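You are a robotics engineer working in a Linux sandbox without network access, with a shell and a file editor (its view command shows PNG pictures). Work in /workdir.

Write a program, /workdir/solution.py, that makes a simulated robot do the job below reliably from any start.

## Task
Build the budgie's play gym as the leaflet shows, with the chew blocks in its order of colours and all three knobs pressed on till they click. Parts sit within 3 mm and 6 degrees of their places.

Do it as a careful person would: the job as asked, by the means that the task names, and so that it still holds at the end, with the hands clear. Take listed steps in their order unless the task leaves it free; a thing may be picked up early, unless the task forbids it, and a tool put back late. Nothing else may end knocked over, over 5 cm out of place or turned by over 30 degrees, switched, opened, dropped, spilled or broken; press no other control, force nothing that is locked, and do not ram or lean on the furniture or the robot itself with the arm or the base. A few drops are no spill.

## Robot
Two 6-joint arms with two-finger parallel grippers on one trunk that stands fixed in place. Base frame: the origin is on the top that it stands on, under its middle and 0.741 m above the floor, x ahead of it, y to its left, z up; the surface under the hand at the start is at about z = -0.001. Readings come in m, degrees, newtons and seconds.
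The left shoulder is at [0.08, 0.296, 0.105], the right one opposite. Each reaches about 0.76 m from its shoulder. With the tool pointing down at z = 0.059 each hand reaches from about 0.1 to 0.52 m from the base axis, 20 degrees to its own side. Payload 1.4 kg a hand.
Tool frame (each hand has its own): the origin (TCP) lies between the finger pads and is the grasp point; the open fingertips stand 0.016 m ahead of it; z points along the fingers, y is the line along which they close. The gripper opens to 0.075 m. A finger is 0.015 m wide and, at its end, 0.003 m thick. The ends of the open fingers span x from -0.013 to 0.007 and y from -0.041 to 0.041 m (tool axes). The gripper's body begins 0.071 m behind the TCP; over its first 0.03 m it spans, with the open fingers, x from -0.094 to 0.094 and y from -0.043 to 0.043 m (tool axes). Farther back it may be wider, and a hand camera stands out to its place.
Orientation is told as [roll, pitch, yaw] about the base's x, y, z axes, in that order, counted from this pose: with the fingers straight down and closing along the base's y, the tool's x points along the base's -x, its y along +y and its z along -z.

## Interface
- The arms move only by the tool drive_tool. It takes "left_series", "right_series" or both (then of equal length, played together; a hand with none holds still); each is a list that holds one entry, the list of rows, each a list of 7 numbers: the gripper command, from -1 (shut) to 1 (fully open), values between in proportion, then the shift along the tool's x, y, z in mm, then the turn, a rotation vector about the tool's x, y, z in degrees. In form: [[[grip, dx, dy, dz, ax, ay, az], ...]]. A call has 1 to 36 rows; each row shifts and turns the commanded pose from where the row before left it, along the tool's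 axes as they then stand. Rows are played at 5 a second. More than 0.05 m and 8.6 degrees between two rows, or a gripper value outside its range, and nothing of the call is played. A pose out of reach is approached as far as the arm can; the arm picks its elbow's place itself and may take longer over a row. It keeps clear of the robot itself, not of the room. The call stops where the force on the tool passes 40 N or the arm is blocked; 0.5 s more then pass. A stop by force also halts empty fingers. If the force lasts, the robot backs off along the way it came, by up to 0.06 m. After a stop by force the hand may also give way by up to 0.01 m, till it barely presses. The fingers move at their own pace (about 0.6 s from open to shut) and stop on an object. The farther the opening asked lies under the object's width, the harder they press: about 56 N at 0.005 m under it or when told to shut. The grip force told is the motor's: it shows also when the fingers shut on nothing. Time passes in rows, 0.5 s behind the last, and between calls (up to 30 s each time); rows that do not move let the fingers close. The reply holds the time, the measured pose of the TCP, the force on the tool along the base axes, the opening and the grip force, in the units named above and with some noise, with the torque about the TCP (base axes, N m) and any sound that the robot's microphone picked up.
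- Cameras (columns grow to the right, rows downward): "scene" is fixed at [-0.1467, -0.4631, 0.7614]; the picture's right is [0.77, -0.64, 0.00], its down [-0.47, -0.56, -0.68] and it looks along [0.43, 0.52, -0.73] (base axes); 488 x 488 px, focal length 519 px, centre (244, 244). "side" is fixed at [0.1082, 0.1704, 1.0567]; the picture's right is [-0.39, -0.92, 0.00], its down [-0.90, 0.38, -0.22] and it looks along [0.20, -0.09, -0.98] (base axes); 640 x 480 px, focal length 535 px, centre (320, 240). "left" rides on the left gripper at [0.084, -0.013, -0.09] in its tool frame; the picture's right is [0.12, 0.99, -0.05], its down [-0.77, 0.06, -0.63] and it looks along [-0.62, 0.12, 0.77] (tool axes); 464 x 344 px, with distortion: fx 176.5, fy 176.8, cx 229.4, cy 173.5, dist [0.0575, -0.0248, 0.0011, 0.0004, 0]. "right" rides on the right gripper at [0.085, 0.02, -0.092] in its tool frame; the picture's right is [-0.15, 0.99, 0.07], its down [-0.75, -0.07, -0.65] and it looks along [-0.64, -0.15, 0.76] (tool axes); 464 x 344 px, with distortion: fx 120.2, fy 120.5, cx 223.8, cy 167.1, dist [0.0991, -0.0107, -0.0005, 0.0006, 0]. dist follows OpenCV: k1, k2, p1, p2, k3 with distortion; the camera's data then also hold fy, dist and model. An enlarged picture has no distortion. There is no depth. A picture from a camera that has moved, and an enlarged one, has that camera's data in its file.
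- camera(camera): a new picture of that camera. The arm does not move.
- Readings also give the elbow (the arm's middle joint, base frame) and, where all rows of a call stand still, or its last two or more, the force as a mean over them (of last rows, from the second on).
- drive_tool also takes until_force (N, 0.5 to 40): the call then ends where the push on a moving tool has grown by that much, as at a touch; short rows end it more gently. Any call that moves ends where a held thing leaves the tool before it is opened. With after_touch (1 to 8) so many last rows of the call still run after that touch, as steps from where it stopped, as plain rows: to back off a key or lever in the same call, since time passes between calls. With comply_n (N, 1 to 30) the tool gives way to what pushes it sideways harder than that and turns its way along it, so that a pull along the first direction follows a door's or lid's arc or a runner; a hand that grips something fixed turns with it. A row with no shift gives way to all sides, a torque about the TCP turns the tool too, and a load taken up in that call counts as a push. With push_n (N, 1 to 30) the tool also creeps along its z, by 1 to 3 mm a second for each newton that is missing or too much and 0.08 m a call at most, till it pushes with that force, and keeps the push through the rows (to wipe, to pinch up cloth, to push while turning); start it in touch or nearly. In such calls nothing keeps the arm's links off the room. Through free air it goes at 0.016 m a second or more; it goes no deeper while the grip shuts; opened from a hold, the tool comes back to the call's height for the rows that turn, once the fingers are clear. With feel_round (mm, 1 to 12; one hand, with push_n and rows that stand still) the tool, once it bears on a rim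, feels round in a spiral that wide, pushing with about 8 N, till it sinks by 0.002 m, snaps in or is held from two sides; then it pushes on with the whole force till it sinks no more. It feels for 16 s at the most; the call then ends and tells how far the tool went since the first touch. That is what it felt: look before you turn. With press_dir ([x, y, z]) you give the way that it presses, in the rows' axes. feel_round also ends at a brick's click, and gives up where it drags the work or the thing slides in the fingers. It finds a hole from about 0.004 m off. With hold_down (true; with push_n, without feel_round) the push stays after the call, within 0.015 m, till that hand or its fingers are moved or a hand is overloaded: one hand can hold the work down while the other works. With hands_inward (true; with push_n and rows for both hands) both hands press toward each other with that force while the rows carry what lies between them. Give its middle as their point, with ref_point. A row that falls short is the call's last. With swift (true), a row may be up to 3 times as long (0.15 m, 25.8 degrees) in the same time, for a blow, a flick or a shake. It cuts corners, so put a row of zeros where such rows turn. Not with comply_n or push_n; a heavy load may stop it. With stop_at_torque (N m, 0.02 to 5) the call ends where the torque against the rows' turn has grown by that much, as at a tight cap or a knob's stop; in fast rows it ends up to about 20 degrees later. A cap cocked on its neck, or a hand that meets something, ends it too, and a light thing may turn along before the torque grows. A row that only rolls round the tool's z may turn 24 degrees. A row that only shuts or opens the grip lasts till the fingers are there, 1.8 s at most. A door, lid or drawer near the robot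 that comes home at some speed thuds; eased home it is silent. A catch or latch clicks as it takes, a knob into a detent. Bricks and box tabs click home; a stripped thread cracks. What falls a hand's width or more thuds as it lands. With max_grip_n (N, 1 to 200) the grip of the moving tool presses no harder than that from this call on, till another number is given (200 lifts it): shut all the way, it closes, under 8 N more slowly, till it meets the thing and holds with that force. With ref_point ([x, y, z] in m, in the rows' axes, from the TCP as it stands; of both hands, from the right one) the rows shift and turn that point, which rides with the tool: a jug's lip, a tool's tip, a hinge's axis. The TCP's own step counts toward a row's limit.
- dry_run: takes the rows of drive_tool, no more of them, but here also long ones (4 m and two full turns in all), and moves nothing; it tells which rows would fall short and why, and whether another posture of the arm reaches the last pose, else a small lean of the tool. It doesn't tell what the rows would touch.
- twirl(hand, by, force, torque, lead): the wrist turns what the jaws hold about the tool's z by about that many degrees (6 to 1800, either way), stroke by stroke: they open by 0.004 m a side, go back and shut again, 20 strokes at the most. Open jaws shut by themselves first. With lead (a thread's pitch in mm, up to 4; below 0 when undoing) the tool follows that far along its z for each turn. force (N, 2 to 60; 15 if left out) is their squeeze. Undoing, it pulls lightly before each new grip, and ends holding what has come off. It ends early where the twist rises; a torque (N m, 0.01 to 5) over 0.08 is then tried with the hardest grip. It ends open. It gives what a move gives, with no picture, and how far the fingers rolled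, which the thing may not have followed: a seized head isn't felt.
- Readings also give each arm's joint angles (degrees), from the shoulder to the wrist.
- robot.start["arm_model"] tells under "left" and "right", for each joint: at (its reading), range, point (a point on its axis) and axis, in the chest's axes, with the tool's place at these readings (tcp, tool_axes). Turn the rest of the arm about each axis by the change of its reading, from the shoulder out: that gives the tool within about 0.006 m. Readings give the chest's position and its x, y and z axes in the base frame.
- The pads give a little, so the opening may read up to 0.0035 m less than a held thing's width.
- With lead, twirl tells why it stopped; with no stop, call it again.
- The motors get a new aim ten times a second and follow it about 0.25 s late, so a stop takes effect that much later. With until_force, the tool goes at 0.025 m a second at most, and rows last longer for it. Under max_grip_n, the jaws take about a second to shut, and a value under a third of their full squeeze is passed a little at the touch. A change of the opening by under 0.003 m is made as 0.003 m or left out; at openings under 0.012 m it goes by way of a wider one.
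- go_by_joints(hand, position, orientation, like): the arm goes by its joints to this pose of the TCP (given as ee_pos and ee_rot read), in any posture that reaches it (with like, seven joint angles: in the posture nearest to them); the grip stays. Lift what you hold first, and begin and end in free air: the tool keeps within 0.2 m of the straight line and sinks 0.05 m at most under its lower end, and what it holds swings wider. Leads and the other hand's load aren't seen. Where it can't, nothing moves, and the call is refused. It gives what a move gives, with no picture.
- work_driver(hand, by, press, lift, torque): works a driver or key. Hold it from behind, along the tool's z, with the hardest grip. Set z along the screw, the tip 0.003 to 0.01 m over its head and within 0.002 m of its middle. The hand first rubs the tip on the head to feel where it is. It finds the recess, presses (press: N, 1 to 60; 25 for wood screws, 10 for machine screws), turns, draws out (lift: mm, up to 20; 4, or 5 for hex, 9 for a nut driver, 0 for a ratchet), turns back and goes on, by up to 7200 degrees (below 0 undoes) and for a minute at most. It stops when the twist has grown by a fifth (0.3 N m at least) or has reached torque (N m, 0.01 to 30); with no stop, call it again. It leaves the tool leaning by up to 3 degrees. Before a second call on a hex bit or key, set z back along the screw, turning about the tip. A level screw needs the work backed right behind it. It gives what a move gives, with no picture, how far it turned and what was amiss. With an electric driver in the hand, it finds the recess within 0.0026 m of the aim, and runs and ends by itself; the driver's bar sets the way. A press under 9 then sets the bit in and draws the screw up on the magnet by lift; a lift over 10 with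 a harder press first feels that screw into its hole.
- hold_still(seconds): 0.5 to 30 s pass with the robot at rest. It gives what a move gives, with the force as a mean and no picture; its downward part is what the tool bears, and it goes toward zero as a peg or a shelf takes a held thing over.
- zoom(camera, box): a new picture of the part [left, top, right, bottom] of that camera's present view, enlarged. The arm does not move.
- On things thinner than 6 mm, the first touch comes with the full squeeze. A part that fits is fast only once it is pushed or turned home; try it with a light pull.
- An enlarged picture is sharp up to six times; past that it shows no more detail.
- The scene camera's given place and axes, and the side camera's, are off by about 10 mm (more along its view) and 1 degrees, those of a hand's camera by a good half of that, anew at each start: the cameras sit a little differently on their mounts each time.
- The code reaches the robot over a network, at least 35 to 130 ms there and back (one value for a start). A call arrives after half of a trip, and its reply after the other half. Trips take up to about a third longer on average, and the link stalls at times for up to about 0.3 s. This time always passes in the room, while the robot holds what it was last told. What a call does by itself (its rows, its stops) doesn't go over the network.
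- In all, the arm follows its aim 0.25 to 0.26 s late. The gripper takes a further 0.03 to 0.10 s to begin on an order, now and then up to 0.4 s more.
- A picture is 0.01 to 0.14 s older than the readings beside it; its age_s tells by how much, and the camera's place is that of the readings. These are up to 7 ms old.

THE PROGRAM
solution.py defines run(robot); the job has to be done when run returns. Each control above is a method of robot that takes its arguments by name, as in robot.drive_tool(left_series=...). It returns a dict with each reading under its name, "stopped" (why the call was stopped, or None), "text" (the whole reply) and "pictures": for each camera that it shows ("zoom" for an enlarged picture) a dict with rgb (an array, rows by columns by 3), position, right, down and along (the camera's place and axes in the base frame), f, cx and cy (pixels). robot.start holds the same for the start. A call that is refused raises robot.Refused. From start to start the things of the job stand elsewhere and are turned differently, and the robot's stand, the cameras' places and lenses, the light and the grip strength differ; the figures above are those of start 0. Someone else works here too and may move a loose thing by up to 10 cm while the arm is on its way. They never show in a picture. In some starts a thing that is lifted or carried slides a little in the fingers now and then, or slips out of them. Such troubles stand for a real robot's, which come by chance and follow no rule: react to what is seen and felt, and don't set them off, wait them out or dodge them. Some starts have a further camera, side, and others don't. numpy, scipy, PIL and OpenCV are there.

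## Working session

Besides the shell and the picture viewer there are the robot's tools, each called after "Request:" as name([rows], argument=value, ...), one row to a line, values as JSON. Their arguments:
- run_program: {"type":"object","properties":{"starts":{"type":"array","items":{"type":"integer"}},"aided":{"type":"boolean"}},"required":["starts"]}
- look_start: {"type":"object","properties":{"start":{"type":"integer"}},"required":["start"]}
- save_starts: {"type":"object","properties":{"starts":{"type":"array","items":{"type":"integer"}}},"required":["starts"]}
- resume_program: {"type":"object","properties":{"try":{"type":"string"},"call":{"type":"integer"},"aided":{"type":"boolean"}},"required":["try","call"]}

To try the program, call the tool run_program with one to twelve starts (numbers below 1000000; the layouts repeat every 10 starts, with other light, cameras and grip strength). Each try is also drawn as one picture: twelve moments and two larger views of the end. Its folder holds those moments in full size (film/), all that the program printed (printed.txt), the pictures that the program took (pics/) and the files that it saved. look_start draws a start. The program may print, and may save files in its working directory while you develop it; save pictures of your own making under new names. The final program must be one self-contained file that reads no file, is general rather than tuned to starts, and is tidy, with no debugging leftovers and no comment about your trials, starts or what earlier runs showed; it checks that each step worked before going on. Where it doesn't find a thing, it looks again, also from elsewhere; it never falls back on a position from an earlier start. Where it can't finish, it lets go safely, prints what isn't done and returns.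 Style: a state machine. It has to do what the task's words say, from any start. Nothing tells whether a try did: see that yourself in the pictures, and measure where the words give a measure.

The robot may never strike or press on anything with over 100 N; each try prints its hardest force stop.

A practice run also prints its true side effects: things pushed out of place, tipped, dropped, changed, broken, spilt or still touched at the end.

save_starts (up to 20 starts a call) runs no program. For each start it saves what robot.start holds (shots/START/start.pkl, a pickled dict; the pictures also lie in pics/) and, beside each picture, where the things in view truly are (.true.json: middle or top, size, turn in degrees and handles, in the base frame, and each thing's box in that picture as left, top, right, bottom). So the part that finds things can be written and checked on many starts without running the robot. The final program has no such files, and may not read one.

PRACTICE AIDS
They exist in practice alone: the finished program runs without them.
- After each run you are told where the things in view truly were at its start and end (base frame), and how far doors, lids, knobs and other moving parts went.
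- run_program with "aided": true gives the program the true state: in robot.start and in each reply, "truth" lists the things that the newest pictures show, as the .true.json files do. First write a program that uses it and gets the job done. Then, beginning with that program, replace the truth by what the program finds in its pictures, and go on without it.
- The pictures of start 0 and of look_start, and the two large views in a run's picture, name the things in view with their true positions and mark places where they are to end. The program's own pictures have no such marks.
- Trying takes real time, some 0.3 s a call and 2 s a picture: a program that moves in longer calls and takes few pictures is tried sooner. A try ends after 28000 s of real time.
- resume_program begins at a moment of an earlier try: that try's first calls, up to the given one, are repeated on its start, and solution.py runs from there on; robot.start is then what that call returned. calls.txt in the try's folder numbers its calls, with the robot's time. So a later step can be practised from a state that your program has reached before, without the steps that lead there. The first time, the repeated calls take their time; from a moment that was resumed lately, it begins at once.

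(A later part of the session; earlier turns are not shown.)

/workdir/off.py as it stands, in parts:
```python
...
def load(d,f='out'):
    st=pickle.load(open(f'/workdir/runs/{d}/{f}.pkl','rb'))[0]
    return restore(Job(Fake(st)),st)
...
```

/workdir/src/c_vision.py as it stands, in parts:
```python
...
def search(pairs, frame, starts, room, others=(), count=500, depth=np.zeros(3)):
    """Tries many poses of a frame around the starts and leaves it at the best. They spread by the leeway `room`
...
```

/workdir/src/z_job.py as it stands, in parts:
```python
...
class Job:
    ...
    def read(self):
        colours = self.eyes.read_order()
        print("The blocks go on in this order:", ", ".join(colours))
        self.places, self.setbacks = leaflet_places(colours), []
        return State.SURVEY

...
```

View /workdir/v/end0.png

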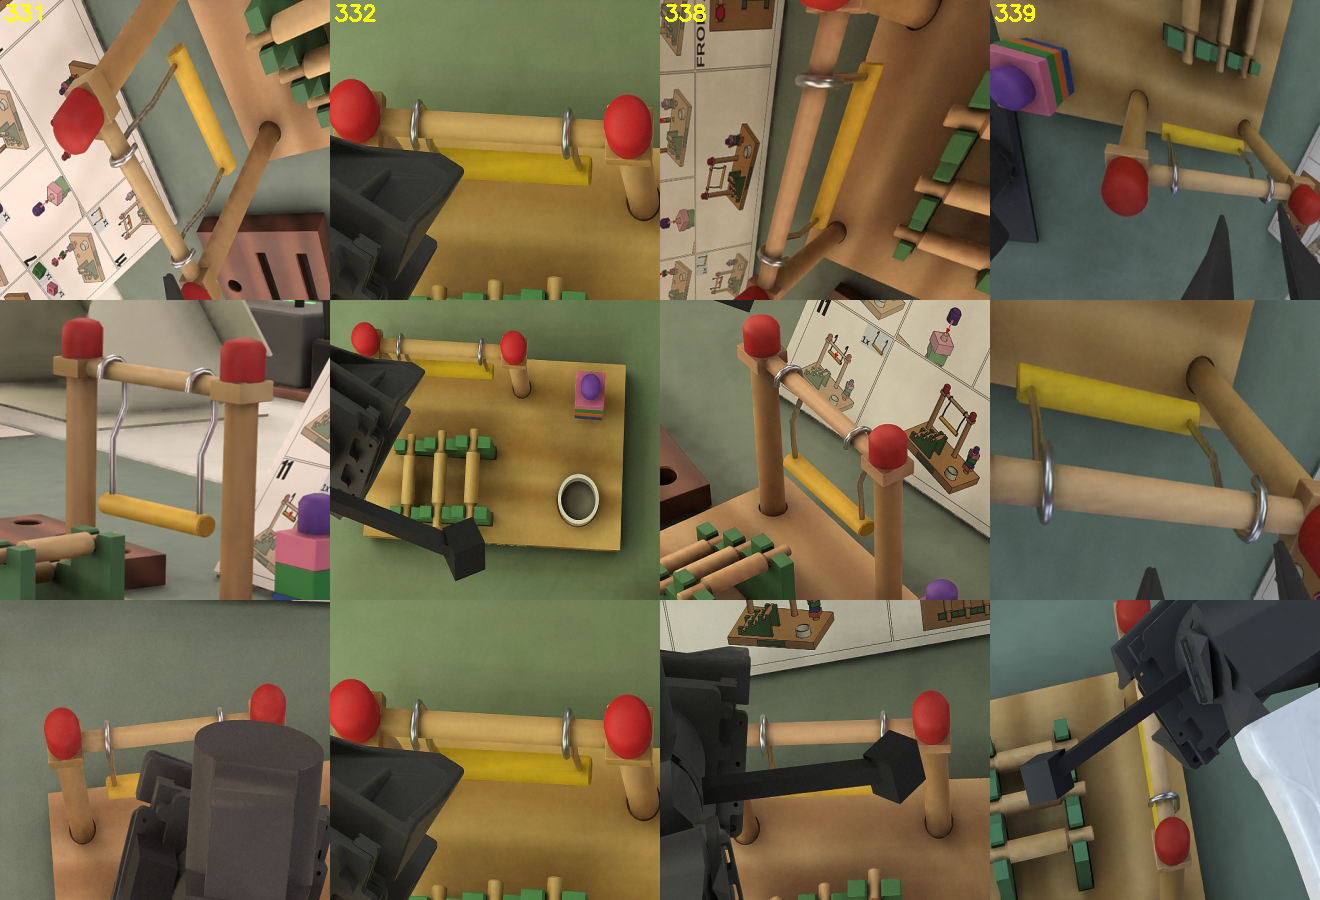

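```bash
cd /workdir && md5sum solution.py old/solution_056.py runs/056_start330/solution.py && grep -n -B2 -A26 "def read_step" src/h_eyes.py | cut -c1-170; grep -n "PRINTED_BLOCKS =" -A2 src/*.py; grep -n "^import\|^from" solution.py; echo "--- suspicious words:"; grep -n -i "open(\|pickle\|truth\|debug\|trial\|earlier run\|imwrite\|imread\|TODO\|start [0-9]\|sleep" solution.py; echo "--- prints:"; grep -n "print(" solution.py; grep -n "clicked" solution.py
```

```text
5e47da8346bfd2512c26098870d67b22  solution.py
5e47da8346bfd2512c26098870d67b22  old/solution_056.py
5e47da8346bfd2512c26098870d67b22  runs/056_start330/solution.py
171-        leaflet.shape = Shape(leaflet_pieces(), self.page_size)
172-
173:    def read_step(self, places):
174-        """How well each pair of colours, lower by upper, matches the four blocks printed in one step of the leaflet."""
175-        leaflet, (u, v) = self.world.leaflet, np.rint(np.mean(places, (0, 1))) - 45
176-        page = apply(leaflet.T, apply(PAGE, corners(u + np.arange(91), v + np.arange(91), [0])) * self.page_size * MM).reshape(91, 91, 3)
177-        view = self.snap(self.face(page[15::30, 15::30].reshape(-1, 3), normal=(leaflet.T @ PAGE)[:3, 2]), page[::90, ::90])
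178-        masks = np.array([cv2.blur(sample(view.mask(colour), view.project(page)).astype(float), (9, 9)) for colour in BLOCK_COLOURS])
179-        lower, upper = (np.prod([masks[:, i - 20:i + 21, j - 20:j + 21] + 0.05 for i, j in np.rint(np.subtract(pair, (u, v))).astype(int)], 0)
180-                        for pair in places)
181-        return (lower[:, None] * upper).max((2, 3)) ** 0.25
182-
183-    def read_order(self):
184-        """The blocks' colours from the bottom up."""
185-        orders, scores = np.array(list(itertools.permutations(range(4)))), 0
186-        for _ in range(5):
187-            first, second = (self.read_step(places) for places in PRINTED_BLOCKS)
188-            scores += first[orders[:, 0], orders[:, 1]] + second[orders[:, 2], orders[:, 3]]
189-            log('READ',np.sort(first.ravel())[-2:],np.sort(second.ravel())[-2:],np.sort(scores)[-2:])
190-            if np.diff(np.sort(scores))[-1] > 0.18:
191-                return [BLOCK_COLOURS[i] for i in orders[scores.argmax()]]
192-        raise Setback("the leaflet's order of colours could not be read")
193-
194-    def scan(self, camera, wanted, thorough=False):
195-        """Looks for the wanted things in one camera's present view, and returns that view."""
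196-        view, absent = self.snap(camera), set()
197-        for thing in wanted:
198-            if thing.T is None and (thing.name, thing.colour) not in absent:
199-                spots = self.spots(view, thing, thorough and thing in self.world.parts)
src/h_eyes.py:10:PRINTED_BLOCKS = ((((191, 260), (185.5, 225.5)), ((163.5, 260), (185.5, 238))),
src/h_eyes.py-11-                  (((-132.5, 172), (-138, 140.5)), ((-160, 172), (-138, 152.5))))
src/h_eyes.py-12-
8:import itertools
9:from contextlib import suppress
10:from dataclasses import dataclass, field
11:from enum import Enum, auto
13:import cv2
14:import numpy as np
15:from scipy.optimize import least_squares
16:from scipy.spatial import ConvexHull
17:from scipy.spatial.transform import Rotation
--- suspicious words:
--- prints:
2552:                print(f"{state.name}: {setback}")
2631:        print("The blocks go on in this order:", ", ".join(colours))
2724:        print(f"Built, but not seen to sit true: {', '.join(askew)}" if askew else "The play gym is built.")
2756:        print("Not done:", ", ".join(left) or "the last check")
946:    def clicked(self):
2286:        """Presses a knob that sits on its pin harder and harder, and tells whether it clicked."""
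2287:        part, clicked = arm.held, arm.clicked
2296:            if not clicked:
2298:                clicked = arm.clicked
2303:        return clicked
```

```bash
cd /workdir && grep -n "#" solution.py | cut -c1-170; sed -n 1,14p solution.py; cat runs/056_start330/pics/998_zoom.json
```

```text
25:# ---------------------------------------------------------------- poses
129:# ---------------------------------------------------------------- arm kinematics
229:# ---------------------------------------------------------------- shapes
230:# A piece is (edges, clouds). An edge holds its two ends and the normals of the faces beside it and
231:# serves to find the outline in a picture; the convex hulls of the clouds fill the piece's volume.
345:# ---------------------------------------------------------------- the kit, in millimetres at its nominal size
441:# ---------------------------------------------------------------- the robot's own shapes, in millimetres
473:# ---------------------------------------------------------------- seeing: models fitted to the edges in pictures
475:COLOURS = {  # hue from, to; saturation from, to
611:    shown: float  # the share of the whole outline that nothing else hides
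810:# ---------------------------------------------------------------- calibration
902:# ---------------------------------------------------------------- moving an arm
906:DRAG_BY_LOAD = np.array([0.13, 0.13, 0.13, 0.3, 0.7, 0.7]) * DEG  # for each newton metre
1083:# ---------------------------------------------------------------- the things on the table, and how they can be gripped
1092:    T: np.ndarray  # the tool's pose on the part
1193:# How loosely a part sits where it belongs.
1205:# ---------------------------------------------------------------- what stands where, and the ways between
1385:# ---------------------------------------------------------------- finding things
1388:FOUND = 0.62  # the share of its outline that a thing must show
1389:STEEP = 0.48  # the sine of the flattest line of sight along which a part is looked for
1391:# Where each of the two steps with blocks shows its lower and its upper block on the page: in its list and in its picture.
1713:# ---------------------------------------------------------------- the leaflet's steps
1716:HOOKED, AT_TIPS, UNHOOKED, PASSING = 3, 4, 5, 7  # stations on the swing's way, counted from its place outward
1800:# ---------------------------------------------------------------- planning grips
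1805:DEAD_END = 40  # the least cost of a grip that doesn't lead to the part's place
1956:# ---------------------------------------------------------------- measuring at close range
1980:SIGHTED = {"ladder side": 0.42, "swing": 0.46}  # a plate seen edge-on and shiny wire show less of their outlines than other parts
2116:# ---------------------------------------------------------------- handling parts
2501:# ---------------------------------------------------------------- the state machine
2503:PATIENCE = 8  # setbacks in a row before the job is given up
2504:MOST_PLANS = 25  # for one place
"""Builds the budgie's play gym.

Things are found by fitting their outlines to the pictures, and sightings of the board calibrate the arms and cameras.
The state machine at the end of this file reads the leaflet's order of colours, then picks, fits and checks one part
after another, and looks the finished gym over.
"""

import itertools
from contextlib import suppress
from dataclasses import dataclass, field
from enum import Enum, auto

import cv2
import numpy as np
{"position": [-0.1752, -0.4894, 0.7129], "right": [0.7604, -0.6495, 0.0], "down": [-0.4486, -0.5251, -0.7232], "along": [0.4697, 0.5499, -0.6907], "f": 3184.2, "cx": 17.9, "cy": 976.0, "age_s": 0.087}
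```

```bash
cd /workdir && python3 - <<'EOF'
import cv2,numpy as np,glob,json,re
cols=[]
for s in range(330,340):
    d='/workdir/runs/056_start%d'%s
    fs=sorted(glob.glob(d+'/pics/*_zoom.png'),key=lambda f:int(re.search(r'(\d+)_zoom',f)[1]))
    c=[]
    for f in fs:
        n=int(re.search(r'(\d+)_zoom',f)[1])
        if n>480: break
        p=json.load(open(f[:-3]+'json'))
        if p['position'][2]>0.6 or p['position'][0]<0.05: continue
        im=cv2.imread(f);h=cv2.cvtColor(im,cv2.COLOR_BGR2HSV)
        paper=((h[...,1]<75)&(h[...,2]>115)).mean();sat=(h[...,1]>130).mean()
        lines=cv2.Canny(im,60,140).mean()
        c.append((paper*(0.004<sat<0.2)*(lines>2),n,im))
    top=sorted(sorted(c,key=lambda e:-e[0])[:2],key=lambda e:e[1])
    order=re.search('order: (.*)',open(d+'/printed.txt').read())[1]
    t=np.vstack([np.zeros((24,320,3),np.uint8)]+[cv2.resize(e[2],(320,250),interpolation=cv2.INTER_AREA) for e in top])
    cv2.putText(t,'%d %s'%(s,order),(2,17),0,.55,(0,255,255),1);cols.append(t);print(s,[e[1] for e in top])
cv2.imwrite('/workdir/v/end0.png',np.vstack([np.hstack(cols[:5]),np.hstack(cols[5:])]))
EOF
```

```text
330 [139, 142]
331 [133, 135]
332 [283, 286]
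333 [271, 319]
334 [303, 305]
335 [130, 134]
336 [122, 124]
337 [347, 437]
338 [126, 130]
339 [122, 124]
```

View /workdir/v/end0.png

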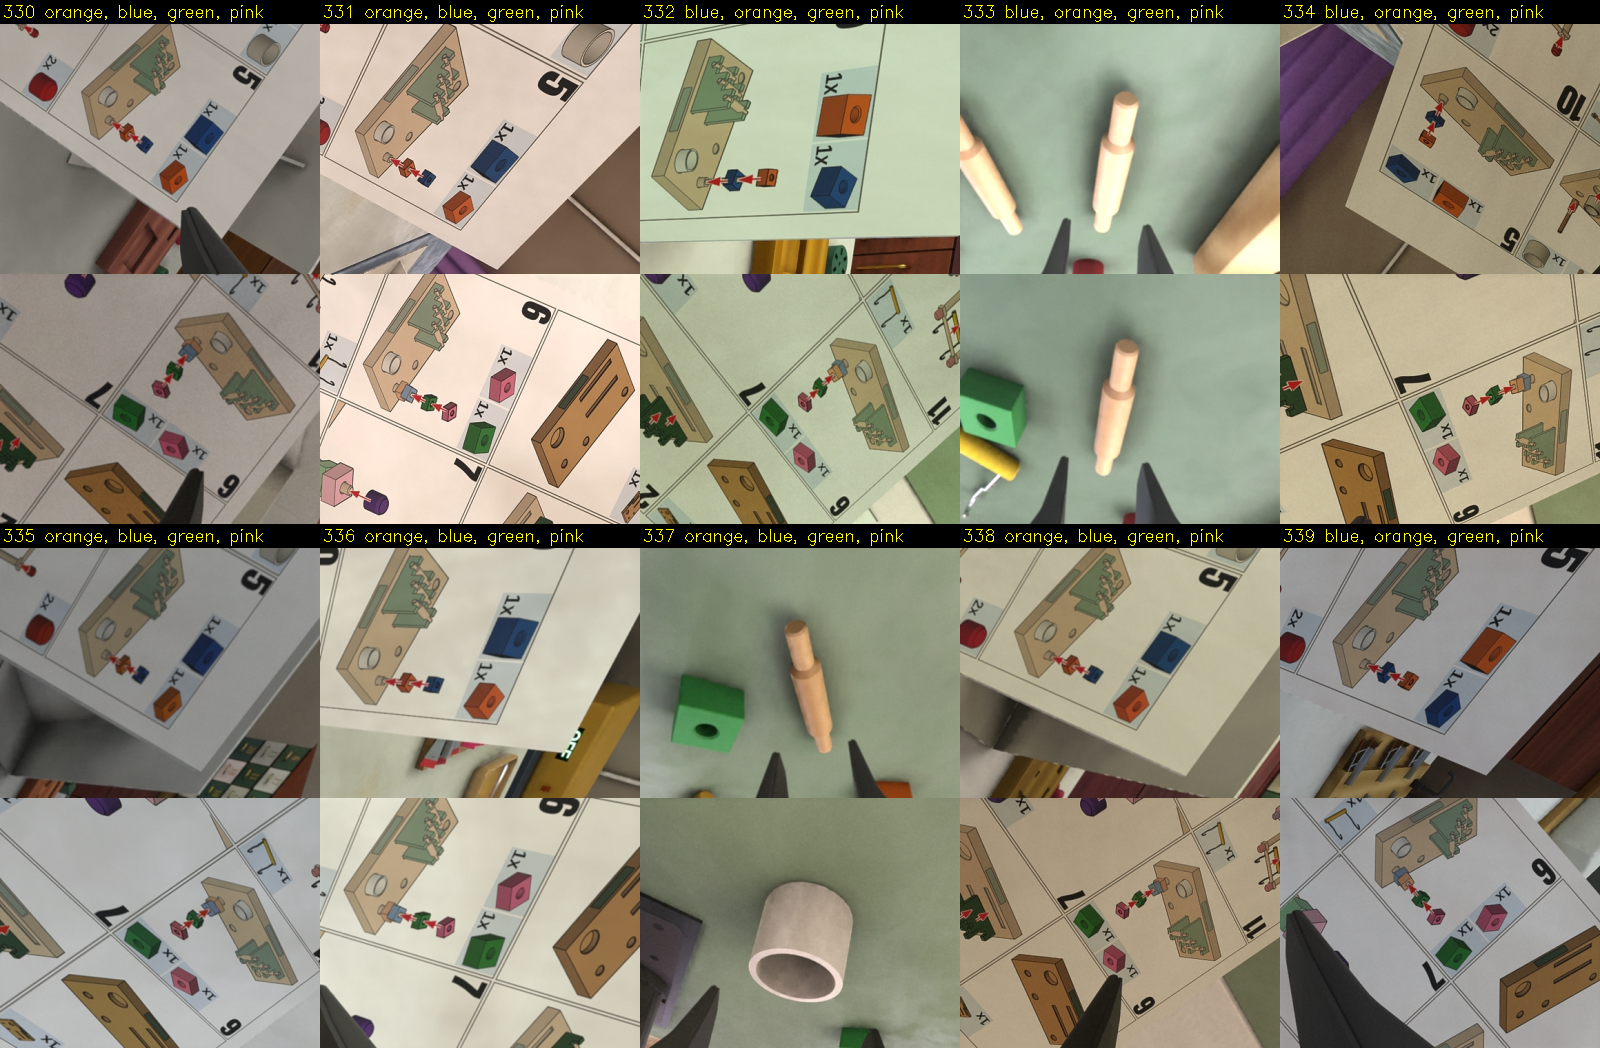

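```bash
cd /workdir && python3 - <<'EOF'
import cv2,numpy as np,glob,json,re
rows=[]
for s in (333,337):
    d='/workdir/runs/056_start%d'%s
    c=[]
    for f in sorted(glob.glob(d+'/pics/*_zoom.png'),key=lambda f:int(re.search(r'(\d+)_zoom',f)[1])):
        n=int(re.search(r'(\d+)_zoom',f)[1])
        if not 100<n<175: continue
        p=json.load(open(f[:-3]+'json'))
        if p['position'][2]>0.6 or p['position'][0]<0.05: continue
        im=cv2.resize(cv2.imread(f),(260,210),interpolation=cv2.INTER_AREA);cv2.putText(im,'%d/%d'%(s,n),(2,17),0,.55,(0,0,255),2)
        c.append((p['f'],n,im))
    rows.append(np.hstack([e[2] for e in sorted(sorted(c,key=lambda e:-e[0])[:6],key=lambda e:e[1])]))
cv2.imwrite('/workdir/v/end0.png',np.vstack(rows))
d='/workdir/runs/056_start330';c=[]
for f in sorted(glob.glob(d+'/pics/*_zoom.png'),key=lambda f:int(re.search(r'(\d+)_zoom',f)[1])):
    n=int(re.search(r'(\d+)_zoom',f)[1]);p=json.load(open(f[:-3]+'json'))
    if 470<n<790 and p['position'][2]<0.6 and p['position'][0]>0.0:
        if c and c[-1][0]==n-1: c.pop()
        im=cv2.resize(cv2.imread(f),(150,120),interpolation=cv2.INTER_AREA);cv2.putText(im,str(n),(2,14),0,.5,(0,255,255),1);c.append((n,im))
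t=[e[1] for e in c];print(len(t));t+=[np.zeros_like(t[0])]*(-len(t)%10)
cv2.imwrite('/workdir/v/end1.png',np.vstack([np.hstack(t[k:k+10]) for k in range(0,len(t),10)]))
EOF
```

```text
59
```

View /workdir/v/end0.png

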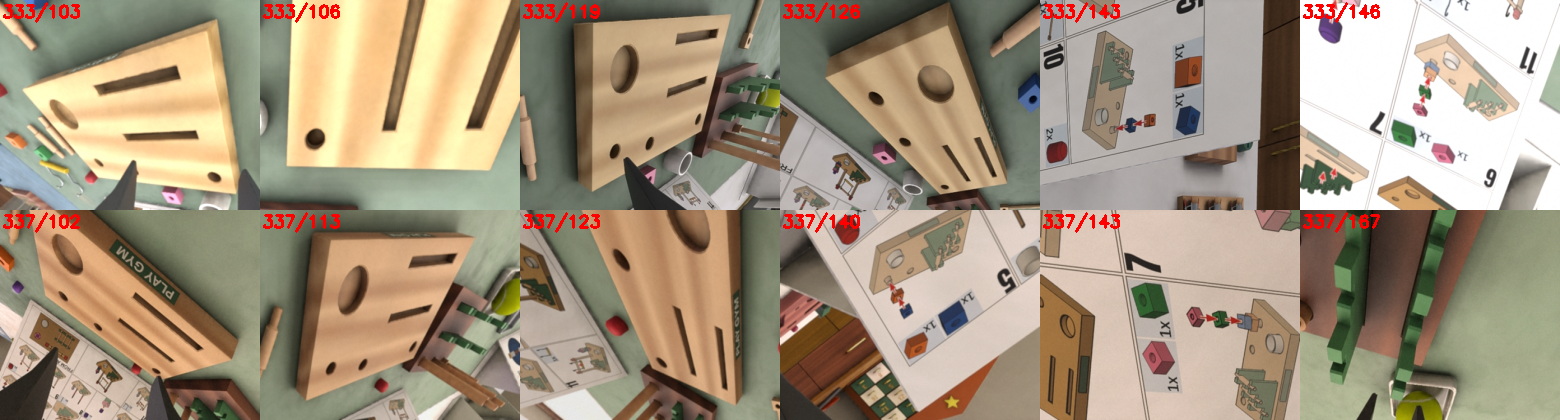

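View /workdir/v/end1.png

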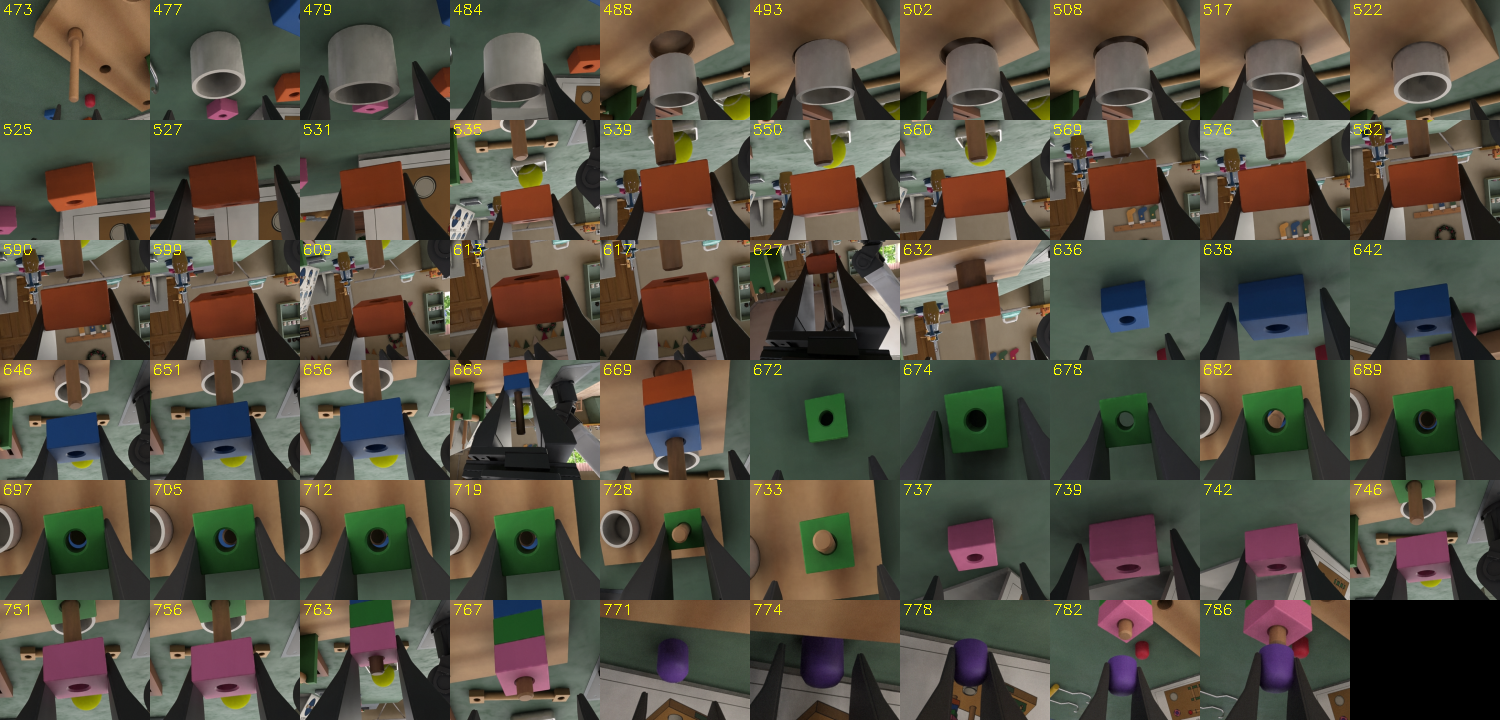

